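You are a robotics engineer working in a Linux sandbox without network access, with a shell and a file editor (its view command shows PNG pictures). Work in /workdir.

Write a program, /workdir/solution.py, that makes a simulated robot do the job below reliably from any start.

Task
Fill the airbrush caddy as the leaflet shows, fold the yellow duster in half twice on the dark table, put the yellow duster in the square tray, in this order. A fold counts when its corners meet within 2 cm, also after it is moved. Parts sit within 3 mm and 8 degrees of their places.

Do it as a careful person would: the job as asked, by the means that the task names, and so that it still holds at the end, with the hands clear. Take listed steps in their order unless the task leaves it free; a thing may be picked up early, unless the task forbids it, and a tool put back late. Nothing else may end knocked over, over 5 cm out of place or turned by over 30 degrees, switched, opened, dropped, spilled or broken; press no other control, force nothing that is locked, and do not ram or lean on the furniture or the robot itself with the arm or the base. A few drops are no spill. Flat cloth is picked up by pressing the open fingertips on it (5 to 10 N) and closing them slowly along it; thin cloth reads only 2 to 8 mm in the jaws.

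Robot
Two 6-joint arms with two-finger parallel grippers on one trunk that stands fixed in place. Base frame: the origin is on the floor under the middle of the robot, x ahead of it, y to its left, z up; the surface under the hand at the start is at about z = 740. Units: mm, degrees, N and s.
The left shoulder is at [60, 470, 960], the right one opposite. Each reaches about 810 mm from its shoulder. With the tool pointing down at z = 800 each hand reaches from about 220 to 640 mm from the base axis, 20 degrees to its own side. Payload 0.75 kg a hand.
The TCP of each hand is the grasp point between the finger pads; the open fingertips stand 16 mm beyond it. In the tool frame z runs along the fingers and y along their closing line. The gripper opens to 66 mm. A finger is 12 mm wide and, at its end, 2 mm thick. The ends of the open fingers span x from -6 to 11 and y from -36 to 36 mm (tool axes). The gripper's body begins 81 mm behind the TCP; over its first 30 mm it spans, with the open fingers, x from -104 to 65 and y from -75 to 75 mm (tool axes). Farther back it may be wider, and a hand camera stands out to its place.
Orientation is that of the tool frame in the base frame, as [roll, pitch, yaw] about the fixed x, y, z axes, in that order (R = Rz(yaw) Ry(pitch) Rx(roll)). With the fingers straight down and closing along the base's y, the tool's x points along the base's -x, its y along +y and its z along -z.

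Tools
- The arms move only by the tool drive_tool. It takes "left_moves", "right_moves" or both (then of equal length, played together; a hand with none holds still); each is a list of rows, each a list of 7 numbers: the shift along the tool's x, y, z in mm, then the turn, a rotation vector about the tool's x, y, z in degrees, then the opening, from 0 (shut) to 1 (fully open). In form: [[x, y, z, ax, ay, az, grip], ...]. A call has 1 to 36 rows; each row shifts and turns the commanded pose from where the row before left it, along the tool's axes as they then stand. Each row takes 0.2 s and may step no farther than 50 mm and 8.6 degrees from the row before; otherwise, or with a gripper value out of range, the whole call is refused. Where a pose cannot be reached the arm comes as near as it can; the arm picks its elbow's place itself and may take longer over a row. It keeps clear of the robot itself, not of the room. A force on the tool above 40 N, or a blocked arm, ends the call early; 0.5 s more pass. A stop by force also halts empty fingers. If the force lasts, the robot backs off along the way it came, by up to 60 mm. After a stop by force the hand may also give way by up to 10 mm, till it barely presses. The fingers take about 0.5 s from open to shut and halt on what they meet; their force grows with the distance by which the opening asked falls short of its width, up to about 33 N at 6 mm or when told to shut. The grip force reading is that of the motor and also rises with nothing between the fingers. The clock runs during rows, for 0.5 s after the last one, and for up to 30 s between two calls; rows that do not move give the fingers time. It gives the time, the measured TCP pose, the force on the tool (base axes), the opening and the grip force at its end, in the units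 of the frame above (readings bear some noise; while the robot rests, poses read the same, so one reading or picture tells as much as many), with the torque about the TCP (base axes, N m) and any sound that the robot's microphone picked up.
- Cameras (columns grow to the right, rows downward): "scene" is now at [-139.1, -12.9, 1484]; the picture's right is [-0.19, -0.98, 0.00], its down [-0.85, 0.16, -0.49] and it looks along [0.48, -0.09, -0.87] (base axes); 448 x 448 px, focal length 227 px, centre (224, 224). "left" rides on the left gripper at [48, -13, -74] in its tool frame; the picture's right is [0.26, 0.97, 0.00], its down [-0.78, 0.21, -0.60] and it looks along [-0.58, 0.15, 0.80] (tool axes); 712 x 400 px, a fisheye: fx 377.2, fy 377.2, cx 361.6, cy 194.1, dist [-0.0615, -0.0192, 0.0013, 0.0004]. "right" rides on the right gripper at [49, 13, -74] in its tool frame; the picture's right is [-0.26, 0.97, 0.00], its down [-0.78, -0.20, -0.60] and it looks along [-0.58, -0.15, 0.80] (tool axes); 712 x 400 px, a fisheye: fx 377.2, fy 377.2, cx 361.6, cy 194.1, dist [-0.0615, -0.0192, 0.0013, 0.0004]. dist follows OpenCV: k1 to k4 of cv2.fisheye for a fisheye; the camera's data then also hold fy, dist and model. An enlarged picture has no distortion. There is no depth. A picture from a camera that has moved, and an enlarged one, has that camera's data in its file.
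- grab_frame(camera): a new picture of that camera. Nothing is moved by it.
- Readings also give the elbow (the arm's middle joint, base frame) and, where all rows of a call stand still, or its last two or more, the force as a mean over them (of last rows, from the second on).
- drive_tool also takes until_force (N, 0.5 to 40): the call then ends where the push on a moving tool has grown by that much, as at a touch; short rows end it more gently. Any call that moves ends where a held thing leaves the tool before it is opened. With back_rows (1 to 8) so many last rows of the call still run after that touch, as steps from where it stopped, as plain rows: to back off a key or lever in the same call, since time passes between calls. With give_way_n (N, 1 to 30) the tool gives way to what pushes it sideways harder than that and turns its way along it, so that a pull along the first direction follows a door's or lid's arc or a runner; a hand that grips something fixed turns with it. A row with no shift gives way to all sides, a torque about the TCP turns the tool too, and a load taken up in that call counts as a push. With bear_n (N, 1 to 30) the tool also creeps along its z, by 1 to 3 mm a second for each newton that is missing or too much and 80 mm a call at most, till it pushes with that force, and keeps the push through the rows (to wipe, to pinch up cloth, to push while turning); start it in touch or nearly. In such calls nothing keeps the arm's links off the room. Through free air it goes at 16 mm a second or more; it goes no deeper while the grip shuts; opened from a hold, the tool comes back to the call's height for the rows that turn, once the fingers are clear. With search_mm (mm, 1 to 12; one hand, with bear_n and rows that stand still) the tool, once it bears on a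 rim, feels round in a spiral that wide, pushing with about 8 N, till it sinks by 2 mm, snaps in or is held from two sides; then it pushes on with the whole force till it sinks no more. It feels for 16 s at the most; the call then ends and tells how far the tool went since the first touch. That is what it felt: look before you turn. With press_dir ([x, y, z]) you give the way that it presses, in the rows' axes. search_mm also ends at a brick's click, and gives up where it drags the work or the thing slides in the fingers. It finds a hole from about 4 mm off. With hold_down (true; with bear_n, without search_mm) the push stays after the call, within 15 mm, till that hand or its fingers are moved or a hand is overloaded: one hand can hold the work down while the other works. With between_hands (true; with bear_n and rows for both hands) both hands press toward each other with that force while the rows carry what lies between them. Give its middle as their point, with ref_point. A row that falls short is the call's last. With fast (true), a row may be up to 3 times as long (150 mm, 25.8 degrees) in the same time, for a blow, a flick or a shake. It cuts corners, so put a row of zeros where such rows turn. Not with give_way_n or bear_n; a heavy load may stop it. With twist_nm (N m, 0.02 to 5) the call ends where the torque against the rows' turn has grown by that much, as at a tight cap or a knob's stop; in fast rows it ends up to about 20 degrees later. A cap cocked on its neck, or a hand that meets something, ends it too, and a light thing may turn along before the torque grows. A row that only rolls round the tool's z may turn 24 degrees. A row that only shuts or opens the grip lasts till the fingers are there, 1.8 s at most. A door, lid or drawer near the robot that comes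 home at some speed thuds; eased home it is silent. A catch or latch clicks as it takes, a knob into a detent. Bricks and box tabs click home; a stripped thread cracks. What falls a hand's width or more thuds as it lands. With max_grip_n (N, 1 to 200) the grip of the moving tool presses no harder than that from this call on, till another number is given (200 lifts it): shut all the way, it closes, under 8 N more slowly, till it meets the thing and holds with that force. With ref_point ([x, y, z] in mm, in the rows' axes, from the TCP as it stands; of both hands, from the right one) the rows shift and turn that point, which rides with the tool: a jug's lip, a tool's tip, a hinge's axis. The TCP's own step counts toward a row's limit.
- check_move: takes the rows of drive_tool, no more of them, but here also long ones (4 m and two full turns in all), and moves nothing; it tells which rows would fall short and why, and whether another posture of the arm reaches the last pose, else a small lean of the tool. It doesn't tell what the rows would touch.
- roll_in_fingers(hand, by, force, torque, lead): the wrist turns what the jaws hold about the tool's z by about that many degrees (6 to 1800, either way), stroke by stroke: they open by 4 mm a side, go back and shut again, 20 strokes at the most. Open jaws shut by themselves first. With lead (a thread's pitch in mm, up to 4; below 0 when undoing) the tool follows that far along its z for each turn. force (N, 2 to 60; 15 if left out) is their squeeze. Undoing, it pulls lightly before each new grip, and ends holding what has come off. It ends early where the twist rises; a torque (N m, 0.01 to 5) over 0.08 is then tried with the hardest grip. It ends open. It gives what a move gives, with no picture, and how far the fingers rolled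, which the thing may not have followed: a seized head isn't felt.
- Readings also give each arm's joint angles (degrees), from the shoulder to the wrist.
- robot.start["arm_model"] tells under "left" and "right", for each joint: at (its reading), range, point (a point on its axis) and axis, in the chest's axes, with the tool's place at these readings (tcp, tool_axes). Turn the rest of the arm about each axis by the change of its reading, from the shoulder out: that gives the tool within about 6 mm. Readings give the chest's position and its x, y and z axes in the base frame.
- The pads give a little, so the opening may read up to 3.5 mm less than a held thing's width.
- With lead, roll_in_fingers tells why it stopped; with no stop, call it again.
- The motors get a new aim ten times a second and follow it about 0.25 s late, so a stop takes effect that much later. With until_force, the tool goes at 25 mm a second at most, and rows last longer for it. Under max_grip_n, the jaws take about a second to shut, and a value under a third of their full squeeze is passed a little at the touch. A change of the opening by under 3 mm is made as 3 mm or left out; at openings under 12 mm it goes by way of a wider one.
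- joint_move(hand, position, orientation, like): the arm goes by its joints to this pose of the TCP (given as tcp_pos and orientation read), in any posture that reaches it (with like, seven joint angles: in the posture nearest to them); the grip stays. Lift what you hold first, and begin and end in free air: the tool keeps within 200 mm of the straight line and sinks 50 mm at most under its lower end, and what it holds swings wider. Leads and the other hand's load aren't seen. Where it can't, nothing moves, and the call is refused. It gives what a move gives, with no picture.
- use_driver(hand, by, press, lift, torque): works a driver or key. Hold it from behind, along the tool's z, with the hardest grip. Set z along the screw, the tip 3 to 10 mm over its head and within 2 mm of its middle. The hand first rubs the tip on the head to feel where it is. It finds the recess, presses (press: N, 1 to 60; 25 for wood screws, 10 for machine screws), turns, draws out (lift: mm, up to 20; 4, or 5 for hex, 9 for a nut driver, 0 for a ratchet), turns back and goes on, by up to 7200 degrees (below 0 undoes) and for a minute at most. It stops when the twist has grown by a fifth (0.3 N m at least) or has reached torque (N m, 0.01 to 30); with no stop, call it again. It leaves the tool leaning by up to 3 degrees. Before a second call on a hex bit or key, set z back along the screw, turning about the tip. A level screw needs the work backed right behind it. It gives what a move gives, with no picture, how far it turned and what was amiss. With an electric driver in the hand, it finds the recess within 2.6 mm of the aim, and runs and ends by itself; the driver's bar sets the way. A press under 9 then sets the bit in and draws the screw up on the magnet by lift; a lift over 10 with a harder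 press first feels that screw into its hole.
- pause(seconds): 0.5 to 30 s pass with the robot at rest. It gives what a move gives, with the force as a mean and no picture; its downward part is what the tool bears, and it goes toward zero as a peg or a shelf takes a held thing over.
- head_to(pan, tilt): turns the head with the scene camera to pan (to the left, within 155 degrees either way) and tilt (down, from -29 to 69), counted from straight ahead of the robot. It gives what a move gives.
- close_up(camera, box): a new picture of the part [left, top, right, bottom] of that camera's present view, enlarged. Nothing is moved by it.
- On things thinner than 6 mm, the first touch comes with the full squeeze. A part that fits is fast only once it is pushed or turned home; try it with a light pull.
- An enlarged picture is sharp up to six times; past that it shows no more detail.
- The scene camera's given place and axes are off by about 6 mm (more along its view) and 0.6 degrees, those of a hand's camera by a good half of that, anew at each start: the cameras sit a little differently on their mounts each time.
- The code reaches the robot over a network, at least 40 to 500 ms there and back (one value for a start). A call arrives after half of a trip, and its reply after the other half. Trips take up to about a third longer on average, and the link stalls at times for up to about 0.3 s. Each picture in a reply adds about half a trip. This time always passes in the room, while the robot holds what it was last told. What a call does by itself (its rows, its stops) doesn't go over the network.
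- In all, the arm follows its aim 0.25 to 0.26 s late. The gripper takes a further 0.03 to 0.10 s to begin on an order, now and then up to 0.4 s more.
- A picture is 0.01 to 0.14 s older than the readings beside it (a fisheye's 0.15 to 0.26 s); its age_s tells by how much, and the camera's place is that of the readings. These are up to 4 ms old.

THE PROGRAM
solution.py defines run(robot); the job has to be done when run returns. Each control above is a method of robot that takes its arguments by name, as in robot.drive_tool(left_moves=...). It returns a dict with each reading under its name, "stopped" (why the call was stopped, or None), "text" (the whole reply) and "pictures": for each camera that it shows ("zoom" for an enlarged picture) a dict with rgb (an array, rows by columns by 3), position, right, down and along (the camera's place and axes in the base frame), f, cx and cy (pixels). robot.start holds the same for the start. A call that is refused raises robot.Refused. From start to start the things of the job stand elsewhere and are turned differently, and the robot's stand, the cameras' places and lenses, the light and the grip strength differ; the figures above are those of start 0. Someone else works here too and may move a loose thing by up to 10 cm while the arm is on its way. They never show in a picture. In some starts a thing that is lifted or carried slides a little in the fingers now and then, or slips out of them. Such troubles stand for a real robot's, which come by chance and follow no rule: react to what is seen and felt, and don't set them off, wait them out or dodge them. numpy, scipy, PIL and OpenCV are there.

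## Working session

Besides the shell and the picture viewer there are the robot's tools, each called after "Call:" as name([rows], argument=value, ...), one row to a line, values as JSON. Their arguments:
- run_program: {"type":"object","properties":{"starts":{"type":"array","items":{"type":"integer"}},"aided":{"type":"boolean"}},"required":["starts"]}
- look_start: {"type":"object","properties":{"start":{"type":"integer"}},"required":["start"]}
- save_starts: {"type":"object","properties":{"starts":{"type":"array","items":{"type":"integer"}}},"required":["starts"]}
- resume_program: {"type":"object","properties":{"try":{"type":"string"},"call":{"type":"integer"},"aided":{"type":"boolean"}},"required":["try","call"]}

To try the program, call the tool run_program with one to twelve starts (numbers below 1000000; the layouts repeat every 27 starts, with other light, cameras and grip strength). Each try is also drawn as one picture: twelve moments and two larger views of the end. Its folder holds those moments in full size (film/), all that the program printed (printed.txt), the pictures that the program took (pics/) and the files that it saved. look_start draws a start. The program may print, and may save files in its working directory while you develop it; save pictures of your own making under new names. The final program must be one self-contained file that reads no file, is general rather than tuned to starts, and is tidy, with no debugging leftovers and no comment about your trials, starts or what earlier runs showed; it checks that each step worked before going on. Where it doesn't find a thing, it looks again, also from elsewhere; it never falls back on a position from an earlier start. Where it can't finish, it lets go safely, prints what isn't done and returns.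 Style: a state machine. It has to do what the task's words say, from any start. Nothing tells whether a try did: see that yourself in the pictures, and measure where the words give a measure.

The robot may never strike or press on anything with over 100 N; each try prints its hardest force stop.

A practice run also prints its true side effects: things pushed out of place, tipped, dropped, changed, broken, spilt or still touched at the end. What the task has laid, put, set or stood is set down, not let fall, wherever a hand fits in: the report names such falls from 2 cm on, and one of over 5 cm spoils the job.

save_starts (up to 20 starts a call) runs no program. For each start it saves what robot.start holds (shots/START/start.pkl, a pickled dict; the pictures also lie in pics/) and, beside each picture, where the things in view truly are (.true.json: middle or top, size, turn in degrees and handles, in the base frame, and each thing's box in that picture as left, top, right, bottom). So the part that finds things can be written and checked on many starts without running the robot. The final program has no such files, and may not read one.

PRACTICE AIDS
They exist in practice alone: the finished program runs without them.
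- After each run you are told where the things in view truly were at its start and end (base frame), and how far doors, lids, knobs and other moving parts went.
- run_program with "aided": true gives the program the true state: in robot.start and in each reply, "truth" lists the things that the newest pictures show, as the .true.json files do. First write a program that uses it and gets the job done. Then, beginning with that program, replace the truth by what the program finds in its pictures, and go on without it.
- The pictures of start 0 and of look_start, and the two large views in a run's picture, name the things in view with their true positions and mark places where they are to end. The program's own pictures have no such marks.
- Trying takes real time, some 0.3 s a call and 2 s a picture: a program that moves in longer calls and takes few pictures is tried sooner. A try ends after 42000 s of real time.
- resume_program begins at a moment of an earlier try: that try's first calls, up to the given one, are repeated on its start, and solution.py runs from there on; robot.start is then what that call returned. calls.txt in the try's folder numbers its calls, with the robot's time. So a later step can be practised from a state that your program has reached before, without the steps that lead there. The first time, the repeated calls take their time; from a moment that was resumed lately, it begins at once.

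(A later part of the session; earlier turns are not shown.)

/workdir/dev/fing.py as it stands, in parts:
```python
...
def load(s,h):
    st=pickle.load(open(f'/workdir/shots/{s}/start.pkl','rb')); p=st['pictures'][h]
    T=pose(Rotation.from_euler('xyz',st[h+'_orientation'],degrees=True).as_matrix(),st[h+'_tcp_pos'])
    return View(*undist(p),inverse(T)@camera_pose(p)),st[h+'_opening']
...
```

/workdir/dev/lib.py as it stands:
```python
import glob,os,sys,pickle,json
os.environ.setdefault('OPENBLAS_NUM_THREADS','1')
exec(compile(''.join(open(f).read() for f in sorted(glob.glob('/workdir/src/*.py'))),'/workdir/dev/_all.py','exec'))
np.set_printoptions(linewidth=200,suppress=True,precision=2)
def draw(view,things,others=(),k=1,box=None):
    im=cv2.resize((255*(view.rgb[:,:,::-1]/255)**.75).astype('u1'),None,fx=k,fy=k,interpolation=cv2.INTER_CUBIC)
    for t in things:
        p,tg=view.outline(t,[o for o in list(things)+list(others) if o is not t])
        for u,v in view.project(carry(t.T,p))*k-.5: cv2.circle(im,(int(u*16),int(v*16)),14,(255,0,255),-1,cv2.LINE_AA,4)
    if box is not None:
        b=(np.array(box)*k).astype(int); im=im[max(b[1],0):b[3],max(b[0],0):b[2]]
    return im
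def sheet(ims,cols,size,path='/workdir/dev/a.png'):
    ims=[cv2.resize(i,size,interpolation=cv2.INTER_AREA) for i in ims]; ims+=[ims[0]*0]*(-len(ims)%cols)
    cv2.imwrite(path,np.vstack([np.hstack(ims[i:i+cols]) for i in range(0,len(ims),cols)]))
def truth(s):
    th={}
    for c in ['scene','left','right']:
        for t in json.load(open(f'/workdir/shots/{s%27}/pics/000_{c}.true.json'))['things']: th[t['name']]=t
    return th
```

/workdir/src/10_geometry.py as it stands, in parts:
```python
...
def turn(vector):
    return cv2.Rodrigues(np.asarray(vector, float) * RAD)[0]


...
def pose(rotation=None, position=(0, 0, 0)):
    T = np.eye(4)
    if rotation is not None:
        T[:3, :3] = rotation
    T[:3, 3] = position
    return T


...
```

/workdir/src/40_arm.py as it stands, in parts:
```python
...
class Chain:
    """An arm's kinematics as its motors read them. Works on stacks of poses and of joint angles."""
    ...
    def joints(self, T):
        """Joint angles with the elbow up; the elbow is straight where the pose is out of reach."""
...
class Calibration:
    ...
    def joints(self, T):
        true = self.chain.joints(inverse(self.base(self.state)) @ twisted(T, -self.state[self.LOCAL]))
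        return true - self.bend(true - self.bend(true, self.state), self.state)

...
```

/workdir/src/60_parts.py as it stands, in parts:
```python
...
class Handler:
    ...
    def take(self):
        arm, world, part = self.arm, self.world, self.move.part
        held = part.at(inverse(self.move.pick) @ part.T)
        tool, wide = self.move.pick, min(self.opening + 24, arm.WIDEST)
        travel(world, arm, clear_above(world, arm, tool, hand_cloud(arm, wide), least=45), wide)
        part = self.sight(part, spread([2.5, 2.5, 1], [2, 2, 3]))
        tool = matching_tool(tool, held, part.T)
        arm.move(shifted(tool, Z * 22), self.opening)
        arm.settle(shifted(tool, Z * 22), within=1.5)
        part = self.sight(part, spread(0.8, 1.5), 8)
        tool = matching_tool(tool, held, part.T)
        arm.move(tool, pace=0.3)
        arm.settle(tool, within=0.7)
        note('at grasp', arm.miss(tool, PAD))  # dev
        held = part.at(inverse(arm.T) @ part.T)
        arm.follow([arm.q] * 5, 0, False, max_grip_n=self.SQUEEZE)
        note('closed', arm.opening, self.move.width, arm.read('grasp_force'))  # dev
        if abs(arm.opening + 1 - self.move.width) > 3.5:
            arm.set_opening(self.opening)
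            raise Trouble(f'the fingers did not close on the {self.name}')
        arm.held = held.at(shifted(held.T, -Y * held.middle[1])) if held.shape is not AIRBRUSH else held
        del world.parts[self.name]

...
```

Call:
run_program(starts=[18,12,16], aided=true)

```text
start 18: the program ran to its end; ended at 161 s after 77 calls; force stops 0; side effects: caddy small cup is still touched; picture: runs/008_start18/film.png
truly, at the start (base frame, mm): airbrush middle [317.0, 330.0, 756.0], turned -90.0 degrees; red paint bottle middle [480.0, 44.0, 772.0], turned -36.0 degrees; yellow paint bottle middle [273.0, 446.0, 771.0], turned -77.0 degrees; blue paint bottle middle [278.0, 490.0, 771.0], turned 6.0 degrees; green paint bottle middle [381.0, 398.0, 781.0], turned -90.0 degrees; cleaner bottle middle [395.0, 286.0, 784.0], turned 175.0 degrees; large colour cup middle [421.0, 218.0, 765.0], turned -87.0 degrees; small colour cup middle [494.0, 193.0, 763.0], turned -126.0 degrees; moisture trap middle [450.0, 417.0, 772.0], turned -36.0 degrees; brass hose coupler middle [301.0, 208.0, 765.0], turned 42.0 degrees; nozzle pot middle [524.0, 137.0, 756.0], turned -26.0 degrees; needle oil bottle middle [323.0, 489.0, 771.0], turned -45.0 degrees; yellow duster middle [422.0, 27.0, 741.0], its own corners [[555.0, -110.0, 741.0], [559.0, 151.0, 741.0], [296.0, 158.0, 741.0], [292.0, -103.0, 741.0]], 100% lying open; dark table top [499.0, 50.0, 740.0], turned -90.0 degrees; square tray top [421.0, -245.0, 744.0], turned 90.0 degrees; airbrush project board middle [461.0, 340.0, 745.0], turned -90.0 degrees
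truly, at the end (base frame, mm): airbrush middle [501.0, 340.0, 765.0], turned -90.0 degrees; red paint bottle middle [480.0, 44.0, 772.0], turned -36.0 degrees; yellow paint bottle middle [273.0, 446.0, 771.0], turned -77.0 degrees; blue paint bottle middle [278.0, 490.0, 771.0], turned 6.0 degrees; green paint bottle middle [381.0, 398.0, 781.0], turned -90.0 degrees; cleaner bottle middle [395.0, 286.0, 784.0], turned 175.0 degrees; large colour cup middle [421.0, 218.0, 765.0], turned -87.0 degrees; small colour cup middle [553.0, 396.0, 805.0], turned -28.0 degrees; moisture trap middle [555.0, 355.0, 781.0], turned -36.0 degrees; brass hose coupler middle [301.0, 208.0, 765.0], turned 42.0 degrees; nozzle pot middle [524.0, 137.0, 756.0], turned -26.0 degrees; needle oil bottle middle [323.0, 489.0, 771.0], turned -45.0 degrees; yellow duster middle [422.0, 27.0, 741.0], its own corners [[555.0, -110.0, 741.0], [559.0, 151.0, 741.0], [296.0, 158.0, 741.0], [292.0, -103.0, 741.0]], 100% lying open; dark table top [499.0, 50.0, 740.0], turned -90.0 degrees; square tray top [421.0, -245.0, 744.0], turned 90.0 degrees; airbrush caddy middle [552.0, 340.0, 760.0], turned -90.0 degrees
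small colour cup the small colour cup is not seen in the fingers

start 12: the program ran to its end; ended at 230 s after 152 calls; force stops 0; side effects: none; picture: runs/008_start12/film.png
truly, at the start (base frame, mm): airbrush middle [317.0, 280.0, 756.0], turned -90.0 degrees; red paint bottle middle [391.0, 379.0, 781.0], turned 141.0 degrees; yellow paint bottle middle [347.0, 387.0, 781.0], turned -83.0 degrees; blue paint bottle middle [443.0, 371.0, 781.0], turned -36.0 degrees; green paint bottle middle [380.0, 314.0, 781.0], turned -179.0 degrees; cleaner bottle middle [317.0, 162.0, 784.0], turned -107.0 degrees; large colour cup middle [392.0, 258.0, 765.0], turned 36.0 degrees; small colour cup middle [474.0, 15.0, 754.0], turned -45.0 degrees; moisture trap middle [485.0, 67.0, 763.0], turned 167.0 degrees; brass hose coupler middle [261.0, 223.0, 755.0], turned -148.0 degrees; nozzle pot middle [349.0, 429.0, 764.0], turned -155.0 degrees; needle oil bottle middle [527.0, 453.0, 761.0], turned -162.0 degrees; yellow duster middle [422.0, -24.0, 741.0], its own corners [[555.0, -160.0, 741.0], [559.0, 100.0, 741.0], [296.0, 107.0, 741.0], [292.0, -153.0, 741.0]], 100% lying open; dark table top [500.0, 0.0, 740.0], turned -90.0 degrees; square tray top [421.0, -295.0, 744.0], turned 90.0 degrees; airbrush project board middle [461.0, 290.0, 745.0], turned -90.0 degrees
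truly, at the end (base frame, mm): airbrush middle [501.0, 290.0, 765.0], turned -89.0 degrees; red paint bottle middle [391.0, 378.0, 781.0], turned 141.0 degrees; yellow paint bottle middle [346.0, 386.0, 781.0], turned -83.0 degrees; blue paint bottle middle [443.0, 370.0, 781.0], turned -36.0 degrees; green paint bottle middle [379.0, 313.0, 781.0], turned -179.0 degrees; cleaner bottle middle [316.0, 161.0, 784.0], turned -107.0 degrees; large colour cup middle [554.0, 387.0, 774.0], turned 56.0 degrees; small colour cup middle [555.0, 344.0, 772.0], turned -35.0 degrees; moisture trap middle [555.0, 305.0, 781.0], turned -82.0 degrees; brass hose coupler middle [261.0, 223.0, 755.0], turned -148.0 degrees; nozzle pot middle [349.0, 429.0, 764.0], turned -155.0 degrees; needle oil bottle middle [555.0, 188.0, 780.0], turned -102.0 degrees; yellow duster middle [422.0, -24.0, 741.0], its own corners [[555.0, -160.0, 741.0], [559.0, 100.0, 741.0], [296.0, 107.0, 741.0], [292.0, -153.0, 741.0]], 100% lying open; dark table top [500.0, 0.0, 740.0], turned -90.0 degrees; square tray top [421.0, -295.0, 744.0], turned 90.0 degrees; airbrush caddy middle [552.0, 289.0, 760.0], turned -90.0 degrees

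start 16: the program ran to its end; ended at 105 s after 64 calls; force stops 0; side effects: caddy small cup is still touched; picture: runs/008_start16/film.png
truly, at the start (base frame, mm): airbrush middle [367.0, 180.0, 756.0], turned -90.0 degrees; red paint bottle middle [464.0, 151.0, 781.0], turned 56.0 degrees; yellow paint bottle middle [417.0, 138.0, 781.0], turned 158.0 degrees; blue paint bottle middle [484.0, 235.0, 781.0], turned -47.0 degrees; green paint bottle middle [324.0, -27.0, 771.0], turned -138.0 degrees; cleaner bottle middle [439.0, -40.0, 775.0], turned 8.0 degrees; large colour cup middle [359.0, 323.0, 765.0], turned 8.0 degrees; small colour cup middle [427.0, 87.0, 763.0], turned -70.0 degrees; moisture trap middle [458.0, -87.0, 763.0], turned -7.0 degrees; brass hose coupler middle [474.0, 354.0, 755.0], turned 0.0 degrees; nozzle pot middle [462.0, 294.0, 764.0], turned 111.0 degrees; needle oil bottle middle [313.0, 296.0, 761.0], turned -18.0 degrees; yellow duster middle [476.0, -143.0, 741.0], its own corners [[611.0, -278.0, 741.0], [611.0, -18.0, 741.0], [349.0, -14.0, 741.0], [348.0, -274.0, 741.0]], 100% lying open; dark table top [550.0, -100.0, 740.0], turned -90.0 degrees; square tray top [471.0, -395.0, 744.0], turned 90.0 degrees; airbrush project board middle [511.0, 190.0, 745.0], turned -90.0 degrees
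truly, at the end (base frame, mm): airbrush middle [551.0, 191.0, 765.0], turned -90.0 degrees; red paint bottle middle [464.0, 151.0, 781.0], turned 56.0 degrees; yellow paint bottle middle [417.0, 138.0, 781.0], turned 158.0 degrees; blue paint bottle middle [484.0, 235.0, 781.0], turned -47.0 degrees; green paint bottle middle [324.0, -27.0, 771.0], turned -138.0 degrees; cleaner bottle middle [439.0, -40.0, 775.0], turned 8.0 degrees; large colour cup middle [359.0, 323.0, 765.0], turned 8.0 degrees; small colour cup middle [603.0, 244.0, 805.0], turned -20.0 degrees; moisture trap middle [458.0, -87.0, 763.0], turned -7.0 degrees; brass hose coupler middle [474.0, 354.0, 755.0], turned 0.0 degrees; nozzle pot middle [462.0, 294.0, 764.0], turned 111.0 degrees; needle oil bottle middle [313.0, 296.0, 761.0], turned -18.0 degrees; yellow duster middle [476.0, -143.0, 741.0], its own corners [[611.0, -278.0, 741.0], [611.0, -18.0, 741.0], [349.0, -14.0, 741.0], [348.0, -274.0, 741.0]], 100% lying open; dark table top [550.0, -100.0, 740.0], turned -90.0 degrees; square tray top [471.0, -395.0, 744.0], turned 90.0 degrees; airbrush caddy middle [602.0, 190.0, 760.0], turned -90.0 degrees
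moisture trap a pose is out of reach
small colour cup a pose is out of reach
```

```bash
cd /workdir/runs && cut -c1-230 008_start12/notes.txt | head -120
```

```text
[12 11s]   search fingertips [-3.72 -0.81  5.21 -0.26  0.28 -0.08] 0.97 153
[13 11s]   search caddy [ 0.16 -3.51  2.35 -0.29 -1.12 -1.58] 0.97 844
[13 11s] calibrate left 1 True [-0.39  0.43 -0.46  0.05  1.12  1.05  0.    0.03 -0.04 -0.    0.02  0.    2.98 -2.64  0.44  0.01  0.    0.05  3.95  1.03 -5.09  0.16 -0.18  0.04  0.14 -0.12  0.11  0.04  0.04  0.03]
[15 18s]   search caddy [-0.77 -1.97 -0.88 -0.21  0.14 -0.14] 0.95 903
[15 18s] calibrate left 2 True [-0.41  0.32 -0.36 -0.13  1.26  1.17  0.   -0.   -0.03  0.09  0.01  0.    3.65 -3.14  0.09 -0.01 -0.    0.05  4.02  1.11 -5.06  0.21 -0.24  0.05  0.19  0.5   0.15  0.05 -0.03  0.05]
[18 27s]   search caddy [ 2.22  1.49  1.33  0.32 -0.16 -0.03] 0.98 858
[18 27s] calibrate left 3 True [-0.38  0.16  0.13 -0.05  0.99  1.24  0.   -0.09 -0.03 -0.09  0.03  0.    4.56 -3.37  0.24 -0.02  0.    0.05  4.05  1.03 -5.    0.16 -0.29  0.03 -0.71 -0.19 -0.46 -0.07  0.02  0.07]
[18 27s] PLAN airbrush left True 1.67 12.9 [ 0. -0. -1.] [ 37.98  21.61 123.97  -0.1   33.26 -53.64] [ 23.61  40.78  82.77  -0.06  55.29 -68.08] 0.57
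[20 33s]   search airbrush [ 2.16  1.53 -3.04  3.56 -1.58  0.93] 0.67 185
[23 36s]   search airbrush [-0.26  0.18 -0.83 -1.19 -1.99 -0.19] 0.64 225
[28 43s] at grasp [-1.16  0.76 -1.15]
[29 45s] closed 12.1 12.9 17.4
[31 50s]   search caddy [-0.    0.66  1.02 -0.23 -0.16  0.15] 0.88 520
[31 50s]   search airbrush [ 1.73 -0.16 -1.82 -3.63 -0.49 -0.27] 0.69 201
[31 50s] in hand [-0.18  1.75  1.8  -0.5  -3.63  0.3 ] 0.69 12.1
[33 52s]   search caddy [-0.15  0.35  0.13  0.    0.02  0.03] 0.91 483
[33 52s]   search airbrush [ 0.22 -0.14 -0.87 -0.43 -0.03 -0.21] 0.62 202
[33 52s] in hand [-0.2   0.24  0.85 -0.04 -0.42  0.21] 0.62 12.1
[38 59s] set down 1.5 -3.15
[39 61s] set down 3 -3.2
[40 62s] set down 5 -5.83
[43 66s]   search airbrush [ 0.06  1.65 -2.81 -3.44  1.12  1.62] 0.69 156
[43 66s] RESULT airbrush (np.float64(2.6749106181942595), np.float64(3.94434249840678))
[43 66s] PLAN moisture trap left True 0.4 21.0 [ 0.09  0.11 -0.99] [ 47.09  60.71  43.58  -8.1   75.36 -82.51] [18.53 50.21 60.57 -0.11 75.74 -3.01] 0.73
[45 70s]   search moisture trap [ 3.96  0.18  0.04 -0.12  0.2  -2.25] 0.78 163
[49 74s]   search moisture trap [-0.14 -0.06  0.69 -0.09 -0.06 -0.04] 0.75 163
[52 79s] at grasp [ 0.25 -0.56  0.06]
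[53 82s] closed 19.9 21.0 18.5
[55 88s]   search caddy [-1.77 -0.38  0.07  0.03  0.1   0.16] 0.91 407
[55 88s]   search moisture trap [ 0.34 -1.22 -3.42 -1.71  0.23  0.05] 0.83 125
[55 88s] in hand [-1.22 -1.03  3.28  1.67 -0.38  0.18] 0.83 19.9
[57 90s]   search caddy [-0.07  0.27 -0.29  0.01  0.06 -0.01] 0.92 434
[57 90s]   search moisture trap [ 0.1   0.04 -0.26  0.01  0.    0.  ] 0.87 125
[57 90s] in hand [-0.11  0.06  0.25 -0.01  0.   -0.  ] 0.87 19.9
[62 97s] over hole [-0.77  0.12  0.64]
[63 99s] entered 9.92 [-0.97  1.17 -9.92] [0.  1.1 3.3]
[65 100s]   search caddy [-0.28 -0.72 -0.22  0.06 -0.02 -0.05] 0.94 402
[65 100s]   search moisture trap [-0.06  0.01  0.11  0.07  0.04 -0.  ] 0.83 125
[65 100s] in hand [ 0.08 -0.01 -0.1  -0.06  0.06 -0.01] 0.83 19.9
[70 107s] over hole [-2.05  0.81 -1.42]
[71 109s] entered 7.14 [-1.34  0.54 -7.14] [-0.4  0.4  1.8]
[72 111s] bottom -0.56 [-0.95 -0.38  0.56] [ 0.5 -0.3  5.2]
[75 115s]   search moisture trap [ 0.64  0.11  0.63 -0.31  0.71  1.26] 0.76 130
[75 115s] RESULT moisture trap (np.float64(1.0529070573136095), np.float64(0.7705320721560821))
[75 115s] PLAN small colour cup left True 2.23 17.0 [ 0.09 -0.11 -0.99] [48.11 62.7  41.59  0.34 66.42 -3.53] [ 13.02  38.53  85.72   4.86  47.4  -31.46] 0.81
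[77 120s]   search small colour cup [ 0.21  1.01  0.81 -0.31  0.05 -0.04] 0.83 103
[83 127s]   search small colour cup [ 0.6   0.43 -0.42  0.08  0.12 -0.  ] 0.8 101
[88 134s] at grasp [-0.93 -0.39 -0.02]
[89 136s] closed 16.0 17.0 18.2
[91 141s]   search caddy [-1.21 -0.01  0.06  0.04  0.08  0.04] 0.94 601
[91 141s]   search small colour cup [-0.13 -0.2  -0.14  0.38  0.49  0.  ] 0.83 79
[91 141s] in hand [-0.   -0.24  0.14  0.02  0.62 -0.  ] 0.83 16.0
[93 143s]   search caddy [ 0.39  0.31  0.78 -0.02 -0.01  0.11] 0.92 597
[93 143s]   search small colour cup [ 0.01  0.05 -0.08  0.1   0.24  0.  ] 0.8 77
[93 143s] in hand [ 0.03  0.04  0.08  0.08  0.25 -0.01] 0.8 16.0
[98 150s] over hole [-0.4   0.04 -0.11]
[99 152s] entered 4.8 [-0.56 -1.02 -4.8 ] [-4.   0.   2.5]
[100 153s] bottom -0.55 [-0.91  0.97  0.55] [-3.   0.9  5.2]
[103 157s]   search small colour cup [ 0.65 -0.15 -0.33 -0.03 -0.01  0.  ] 0.87 70
[103 157s] RESULT small colour cup (np.float64(0.6668789213649181), np.float64(0.024566250205935287))
[103 157s] PLAN large colour cup left True 0.5 26.0 [ 0.  0. -1.] [ 32.88  26.13 110.67   0.05  41.96   1.43] [ 9.41 40.96 79.71  0.09 58.03 -2.08] 1.02
[105 161s]   search large colour cup [ 0.51 -1.28  1.03 -0.27  0.21  2.8 ] 0.88 135
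[110 167s]   search large colour cup [-0.23  0.38 -0.4   0.13  0.09 -0.1 ] 0.89 133
[115 174s] at grasp [-2.73  1.7  -0.09]
[116 177s] closed 25.0 26.0 19.1
[118 180s]   search caddy [-1.26 -0.19  0.19  0.03  0.32 -0.01] 0.96 307
[118 180s]   search large colour cup [ 0.85 -0.17  1.14  0.26 -0.2   0.01] 0.87 117
[118 180s] in hand [-0.87 -0.02 -1.14 -0.29 -0.15 -0.01] 0.87 25.0
[120 182s]   search caddy [ 0.12 -0.4   0.14  0.03  0.02 -0.04] 0.94 310
[120 182s]   search large colour cup [-0.06 -0.08  0.04 -0.18  0.08  0.  ] 0.79 117
[120 182s] in hand [ 0.05 -0.09 -0.04  0.19  0.05 -0.  ] 0.79 25.0
[125 189s] over hole [-0.86 -0.31 -0.13]
[126 191s] entered 5.37 [ 1.2   0.43 -5.37] [-3.4  1.5  1.5]
[127 192s] bottom -0.77 [ 0.71 -0.05  0.77] [-3.2  0.2  4.2]
[130 196s]   search large colour cup [-0.16  0.23 -0.11 -0.07  0.03  0.  ] 0.91 95
[130 196s] RESULT large colour cup (np.float64(0.28553950274757145), np.float64(0.07457210803767064))
[130 196s] PLAN needle oil bottle left True 0.63 16.9 [-0.28  0.   -0.96] [ 1.91 47.77 71.66  0.63 75.54  0.1 ] [23.65 56.22 50.8  16.62 74.33 77.54] 0.74
[132 199s]   search needle oil bottle [ 0.88  0.4  -0.33 -0.29 -0.03  0.03] 0.79 128
[134 201s]   search needle oil bottle [ 0.11  0.51  0.04 -0.03 -0.09  0.  ] 0.68 126
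[137 206s] at grasp [ 0.22  0.54 -0.09]
[138 208s] closed 15.2 16.9 19.7
[140 213s]   search caddy [ 0.52 -2.21  0.2  -0.4   0.25 -0.1 ] 0.84 295
[140 213s]   search needle oil bottle [-0.14 -0.41 -0.32 -0.16  0.13 -0.  ] 0.84 95
[140 213s] in hand [ 0.32 -0.09  0.42 -0.03  0.21 -0.01] 0.84 15.2
[142 215s]   search caddy [-0.09  0.86 -0.21  0.07  0.    0.08] 0.81 278
[142 215s]   search needle oil bottle [-0.14 -0.12  0.16 -0.13  0.25 -0.  ] 0.88 95
[142 215s] in hand [ 0.21  0.07 -0.11 -0.15  0.24 -0.04] 0.88 15.2
[147 222s] over hole [ 0.95 -1.18  1.9 ]
[148 224s] entered 6.16 [-0.19 -0.5  -6.16] [-3.7  1.8  2.5]
[149 225s] bottom -0.82 [ 0.08 -0.76  0.82] [-9.3  5.9  3.8]
[152 229s]   search needle oil bottle [ 0.71  1.01 -1.06  0.56 -0.75  0.13] 0.82 97
[152 229s] RESULT needle oil bottle (np.float64(1.2186547694230145), np.float64(0.9106501450765347))
```

```bash
cd /workdir/runs && tail -n 22 008_start18/notes.txt | cut -c1-200; echo; tail -n 28 008_start16/notes.txt | cut -c1-200; ls 008_start18/ov | tr '\n' ' '
```

```text
[49 98s] at grasp [-0.2   0.43 -0.12]
[50 101s] closed 19.7 21.0 19.0
[52 105s]   search caddy [-1.64  0.48 -0.91 -0.1   0.   -0.04] 0.91 433
[52 105s]   search moisture trap [-1.86  0.99 -1.03  1.27  0.24 -0.12] 0.93 139
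[52 105s] in hand [ 2.    0.65  1.04 -1.21  0.46  0.11] 0.93 19.7
[54 108s]   search caddy [-0.15  0.33 -0.3  -0.04  0.05  0.03] 0.9 491
[54 108s]   search moisture trap [ 0.05 -0.06 -0.12 -0.12  0.   -0.  ] 0.87 139
[54 108s] in hand [-0.06 -0.05  0.12  0.12 -0.02  0.  ] 0.87 19.7
[59 117s] over hole [ 1.13 -0.42  0.98]
[60 119s] entered 7.69 [-0.41  0.24 -7.69] [ 1.1 -0.1  2.5]
[61 121s] bottom -0.67 [-0.01  0.11  0.67] [0.1 1.6 5.3]
[64 126s]   search moisture trap [-0.57 -0.32  0.07 -0.07  0.38  1.51] 0.8 129
[64 126s] RESULT moisture trap (np.float64(0.4470294316948814), np.float64(0.3781205988910341))
[64 126s] PLAN small colour cup left True 1.66 17.0 [ 0.  0. -1.] [  32.18   43.2    78.26    3.26   57.06 -126.43] [  7.66  40.78  80.8    3.28  56.94 -50.96] 0.84
[67 138s]   search small colour cup [ 4.56  0.3   1.88 -0.22  0.21 -0.02] 0.8 100
[70 142s]   search small colour cup [-0.23  0.99 -0.76  0.12 -0.    0.01] 0.83 103
[74 150s] at grasp [-0.35 -0.23 -0.29]
[75 153s] closed 16.2 17.0 19.6
[77 160s]   search caddy [-0.79  0.29 -0.24  0.    0.17  0.02] 0.91 604
[77 160s]   search small colour cup [-5.23  6.7  -1.33  2.76  1.46 -0.06] 0.35 94
[77 160s] in hand [ 8.4  -1.25  1.38 -0.09  3.12  0.07] 0.35 15.9
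[77 160s] TROUBLE the small colour cup is not seen in the fingers

[20 32s]   search airbrush [  6.03 -15.21  -5.58   1.67  -1.92   0.5 ] 0.72 248
[23 35s]   search airbrush [-0.08  0.09  0.89 -0.58  0.52  0.03] 0.7 237
[28 41s] at grasp [-1.26 -0.12 -0.81]
[29 43s] closed 12.5 12.9 16.5
[31 48s]   search caddy [-0.09  2.51  1.13  0.3   0.32  0.14] 0.84 527
[31 48s]   search airbrush [ 1.43  0.34  0.72 -0.5   1.21  0.01] 0.71 213
[31 48s] in hand [ 0.33  1.43 -0.73  1.21 -0.49 -0.01] 0.71 12.5
[33 50s]   search caddy [ 0.08  0.88 -0.14  0.1   0.01  0.07] 0.9 490
[33 50s]   search airbrush [-0.   -0.03 -0.12 -0.23  0.07  0.01] 0.69 214
[33 50s] in hand [-0.03 -0.01  0.12  0.07 -0.23 -0.01] 0.69 12.5
[38 56s] set down 1.5 -1.87
[39 58s] set down 3 -2.32
[40 59s] set down 5 -2.33
[43 64s]   search airbrush [-0.76  0.25 -2.92  0.25  0.12  0.22] 0.6 198
[43 64s] RESULT airbrush (np.float64(2.5406066232425983), np.float64(0.34977377296177015))
[43 64s] PLAN moisture trap left True 2.37 21.0 [ 0.14 -0.38 -0.91] [ 50.87  63.61  41.13   9.7   52.58 156.09] [16.85 61.31 42.15 25.58 74.18 89.45] 0.64
[46 75s]   search moisture trap [ -0.32 -15.07   0.16   0.11   0.78   2.83] 0.87 155
[50 80s]   search moisture trap [ 0.21 -1.36 -0.13  0.22 -0.03 -0.5 ] 0.91 138
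[50 80s] TROUBLE a pose is out of reach
[50 80s] PLAN small colour cup left True 0.92 17.0 [ 0.  0. -1.] [45.16 46.97 71.16  1.23 61.59  4.21] [22.   63.12 37.07  1.18 79.6  31.14] 0.73
[53 90s]   search small colour cup [  0.31 -10.39   1.71   0.19   0.26   0.44] 0.85 101
[56 93s]   search small colour cup [ 0.66 -0.35  0.04  0.01 -0.12 -0.  ] 0.9 103
[61 99s] at grasp [ 2.17 -1.7  -0.03]
[62 101s] closed 16.0 17.0 16.2
[64 105s]   search caddy [ 1.58 -0.31  0.94  0.37  0.22  0.05] 0.92 436
[64 105s]   search small colour cup [-3.29 -1.7  -3.59  1.24 -3.58 -0.02] 0.36 86
[64 105s] in hand [ 3.52 -1.1   3.61 -0.61 -3.74  0.04] 0.36 16.0
[64 105s] TROUBLE a pose is out of reach
012_001.jpg 013_002.jpg 015_003.jpg 018_004.jpg 020_005.jpg 022_006.jpg 030_007.jpg 030_008.jpg 032_009.jpg 032_010.jpg 042_011.jpg 044_012.jpg 046_013.jpg 052_014.jpg 052_015.jpg 054_016.jpg 054_017.jpg 064_018.jpg 067_019.jpg 070_020.jpg 077_021.jpg 077_022.jpg 
```

```bash
cd /workdir && cat > dev/ov.py <<'E'
import sys,glob,cv2,numpy as np
# usage: ov.py size run:pattern ...
size=int(sys.argv[1]); ims=[]
for a in sys.argv[2:]:
    r,pats=a.split(':')
    for p in pats.split(','):
        for f in sorted(glob.glob(f'/workdir/runs/{r}/ov/{p}*.jpg')): ims.append(cv2.resize(cv2.imread(f),(size,size),interpolation=cv2.INTER_AREA))
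cols=min(len(ims),2000//size); ims+=[ims[0]*0]*(-len(ims)%cols)
cv2.imwrite('/workdir/dev/a.png',np.vstack([np.hstack(ims[i:i+cols]) for i in range(0,len(ims),cols)]))
E
python dev/ov.py 660 008_start18:070,077_022,032_010,042 008_start16:064_017,064_018; ls runs/008_start16/ov | tail -3
```

```text
056_015.jpg
064_016.jpg
064_017.jpg
```

View /workdir/dev/a.png

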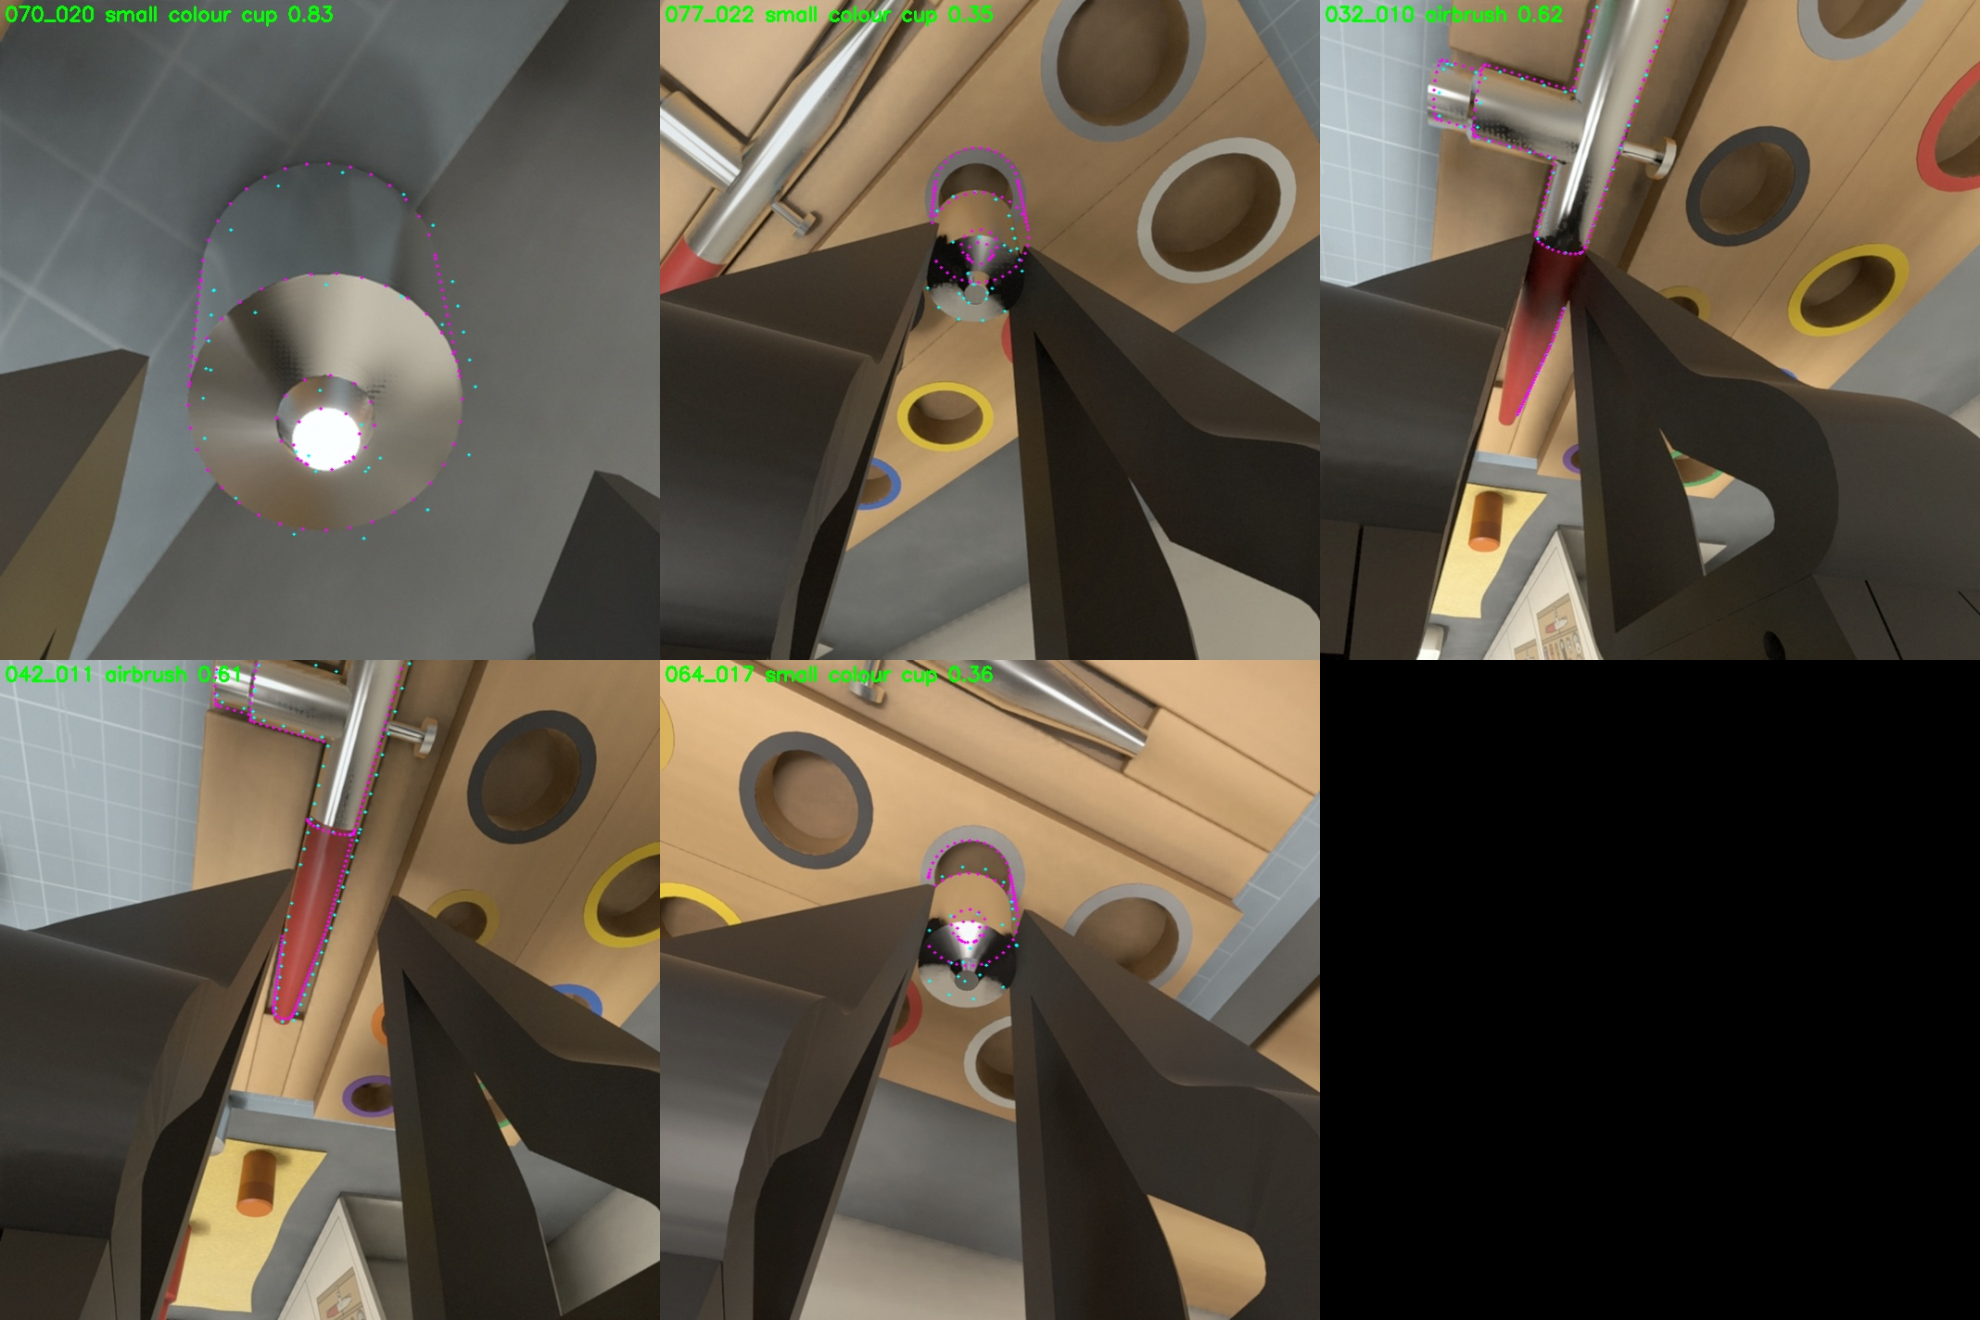

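```bash
cd /workdir/dev && cat > jl.py <<'E'
from lib import *
def calls(run):
    f=open(f'/workdir/runs/{run}/calls.pkl','rb'); out=[]
    while 1:
        try: out.append(pickle.load(f))
        except EOFError: return out
def joint_log(run,h='left'):
    c=Chain(1 if h=='left' else -1); aim=None; out=[]
    for i,(n,k,r) in enumerate(calls(run)):
        if n=='joint_move' and k['hand']==h: aim=pose(Rotation.from_euler('xyz',k['orientation'],degrees=True).as_matrix(),k['position']); cm=[c.joints(aim)]
        elif n=='drive_tool' and h+'_moves' in k:
            cm=[c.joints(aim)]
            for row in k[h+'_moves']: aim=aim@pose(turn(row[3:6]),row[:3]); cm.append(c.joints(aim))
        else: continue
        T=pose(Rotation.from_euler('xyz',r[h+'_orientation'],degrees=True).as_matrix(),r[h+'_tcp_pos'])
        out.append((i+1,np.array(cm),np.delete(r[h+'_joint angles'],2),c.joints(T)))
    return out
if __name__=='__main__':
    L=joint_log(sys.argv[1]); a,b=int(sys.argv[2]),int(sys.argv[3])
    for p,e in zip(L,L[1:]):
        if a<=e[0]<=b: print(e[0],len(e[1])-1,'dcmd',e[1][-1]-e[1][0],'dq',e[2]-p[2],'lag',e[2]-e[1][-1])
    print(L[5][2],L[5][3])
E
python jl.py 008_start12 54 72;  python jl.py 008_start12 106 116
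```

```text
54 28 dcmd [-28.2  -12.32  17.58   7.91   3.53  80.12] dq [-27.9 -13.3  16.8   7.7   4.   80. ] lag [ 0.42  0.92  0.16 -0.09  0.43 -0.28]
56 4 dcmd [ 0.99  0.42  1.7  -1.59 -1.96  1.33] dq [ 0.1  0.4  0.9 -1.3 -1.9  1.3] lag [-0.47  0.9  -0.64  0.2   0.49 -0.32]
58 4 dcmd [ 0.32  0.28  1.02  0.   -0.39 -0.  ] dq [ 0.3  0.1  1.3 -0.2 -0.4  0. ] lag [-0.49  0.73 -0.36  0.    0.48 -0.32]
59 3 dcmd [ 0.02  0.18 -0.94  0.29  0.   -0.  ] dq [ 0.1  0.3 -0.3  0.3  0.1  0.1] lag [-0.41  0.85  0.28  0.02  0.58 -0.22]
60 3 dcmd [-0.91 -1.8   0.67 -0.29  0.01 -0.16] dq [-0.2 -0.5  0.3 -0.1 -0.4  0. ] lag [ 0.3   2.15 -0.09  0.21  0.18 -0.05]
61 3 dcmd [ 0.83  1.68 -0.64  0.    0.22 -0.14] dq [ 0.1  0.5 -0.6 -0.1  0.5  0. ] lag [-0.42  0.97 -0.04  0.11  0.46  0.08]
62 3 dcmd [ 0.02 -1.3   0.37  0.19 -0.14 -0.14] dq [ 0.   0.   0.2  0.1 -0.3  0. ] lag [-0.44  2.27 -0.21  0.02  0.29  0.22]
63 5 dcmd [ 0.05  1.84  0.46  0.   -0.94 -0.1 ] dq [ 0.1  0.3  0.1  0.  -0.5 -0.1] lag [-0.39  0.74 -0.57  0.02  0.74  0.22]
64 3 dcmd [-0.78 -2.24 -0.64  0.    1.42 -0.  ] dq [-0.1 -0.5  0.  -0.1  0.8 -0.3] lag [ 0.28  2.48  0.07 -0.08  0.12 -0.08]
66 3 dcmd [ 0.84  1.56  0.4   0.02 -0.55  0.56] dq [ 0.2  0.   0.1  0.  -0.4  0.4] lag [-0.36  0.92 -0.22 -0.1   0.27 -0.24]
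67 3 dcmd [-0.77  0.09  0.02  0.16  0.23 -0.58] dq [-0.1  0.   0.3  0.  -0.1 -0.3] lag [ 0.31  0.83  0.06 -0.26 -0.06  0.04]
68 3 dcmd [-0.02  0.09 -0.34  0.16  0.18  0.5 ] dq [-0.1  0.   0.   0.3  0.3  0. ] lag [ 0.23  0.73  0.4  -0.13  0.07 -0.46]
69 3 dcmd [ 0.67  0.09 -0.32 -0.51 -0.33  0.26] dq [ 0.1  0.3 -0.6 -0.2  0.2  0.2] lag [-0.34  0.94  0.12  0.19  0.59 -0.53]
70 3 dcmd [-0.59 -1.79  0.38  0.33 -0.32  0.02] dq [ 0.  -0.2 -0.1  0.  -0.3  0.2] lag [ 0.25  2.52 -0.36 -0.15  0.62 -0.35]
71 6 dcmd [-0.05  2.2   0.75  0.05 -1.02 -0.54] dq [-0.1  0.5  0.7  0.2 -1.2 -0.2] lag [ 0.2   0.82 -0.41 -0.    0.44 -0.01]
72 5 dcmd [ 0.62  0.69  0.28 -0.38 -0.97  0.41] dq [ 0.1  0.5  0.6 -0.4 -1.1  0.4] lag [-0.32  0.63 -0.08 -0.02  0.31 -0.03]
[ 38.   14.3 122.7   0.3  41.5 -53.5] [ 38.03  14.23 122.79   0.34  41.44 -53.51]
106 4 dcmd [ 0.3   4.48 -0.26  0.49 -2.97  0.4 ] dq [ 0.5  3.6  0.   0.4 -2.6  0.6] lag [-0.55  0.58  0.63  0.03  0.11 -0.55]
107 3 dcmd [-1.12  0.09 -0.11 -0.37 -0.09 -0.86] dq [-0.6  0.4 -0.5  0.   0.  -0.7] lag [-0.03  0.89  0.24  0.41  0.2  -0.39]
108 3 dcmd [ 0.92 -0.88  0.38 -0.33 -0.13  0.66] dq [ 0.4  0.   0.  -0.5 -0.3  0.3] lag [-0.55  1.76 -0.15  0.23  0.03 -0.75]
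109 3 dcmd [ 0.   -0.35  0.47  0.41  0.26  0.2 ] dq [ 0.1 -0.4  0.6  0.   0.1  0.7] lag [-0.45  1.71 -0.02 -0.18 -0.13 -0.25]
111 5 dcmd [-0.52  3.95  0.27  0.18 -3.38 -0.42] dq [ 0.   2.5  0.4  0.1 -3.2 -0.2] lag [ 0.07  0.26  0.11 -0.26  0.05 -0.03]
112 3 dcmd [-0.14  0.63 -0.35  0.04 -0.02 -0.27] dq [0.  0.9 0.  0.  0.2 0. ] lag [ 0.21  0.53  0.45 -0.29  0.26  0.23]
113 3 dcmd [-0.14 -1.45 -0.17  0.08 -0.22 -0.31] dq [ 0.  -0.2  0.   0.1 -0.1 -0.5] lag [ 0.34  1.78  0.62 -0.27  0.38  0.04]
114 3 dcmd [-0.14 -0.07 -0.17 -0.57 -0.12  0.61] dq [-0.2 -0.2 -0.5 -0.4  0.   0.1] lag [ 0.28  1.65  0.29 -0.1   0.49 -0.47]
115 3 dcmd [ 0.93  1.25  0.56  0.5  -0.16  0.13] dq [ 0.   0.2  0.2  0.6 -0.7  0. ] lag [-0.65  0.6  -0.07 -0.01 -0.05 -0.61]
116 6 dcmd [ 0. -0. -0.  0. -0.  0.] dq [ 0.2  0.   0.3 -0.5 -0.1  0.6] lag [-0.45  0.6   0.23 -0.51 -0.15 -0.01]
[ 38.   14.3 122.7   0.3  41.5 -53.5] [ 38.03  14.23 122.79   0.34  41.44 -53.51]
```

```bash
cd /workdir/dev && cat > jl2.py <<'E'
from jl import *
im=np.full((900,1800,3),255,'u1')
for run,col in zip(sys.argv[1:],[(0,0,220),(0,150,0),(220,0,0),(0,150,150)]):
    L=joint_log(run); C=calls(run)
    for p,e in zip(L,L[1:]):
        if len(e[1])<3 or C[e[0]-1][1].get('max_grip_n'): continue
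        big=len(e[1])>9
        for j in range(6):
            x=p[3][j]-e[1][-1][j]; y=e[3][j]-e[1][-1][j]
            if big: x=-3.4*np.sign(e[1][-1][j]-e[1][-6][j])+np.random.uniform(-.1,.1)
            ox,oy=300+600*(j%3),225+450*(j//3); k=[80,80,80,80,80,80][j]
            cv2.circle(im,(int(ox+np.clip(x,-3.5,3.5)*80),int(oy-(y-(j==1)*1.3)*160)),3,col,1 if big else -1)
for j in range(6):
    ox,oy=300+600*(j%3),225+450*(j//3); cv2.putText(im,f'j{j+1}',(ox-280,oy-190),0,1,(0,0,0))
    for g in np.arange(-3,3.1,1): cv2.line(im,(int(ox+g*80),oy-210),(int(ox+g*80),oy+210),(200,200,200) if g else (0,0,0))
    for g in np.arange(-1,1.1,.5): cv2.line(im,(ox-285,int(oy+g*160)),(ox+285,int(oy+g*160)),(200,200,200) if g else (0,0,0))
cv2.imwrite('a.png',im)
E
python jl2.py 008_start12 008_start18 008_start16
```

```text
(no output)
```

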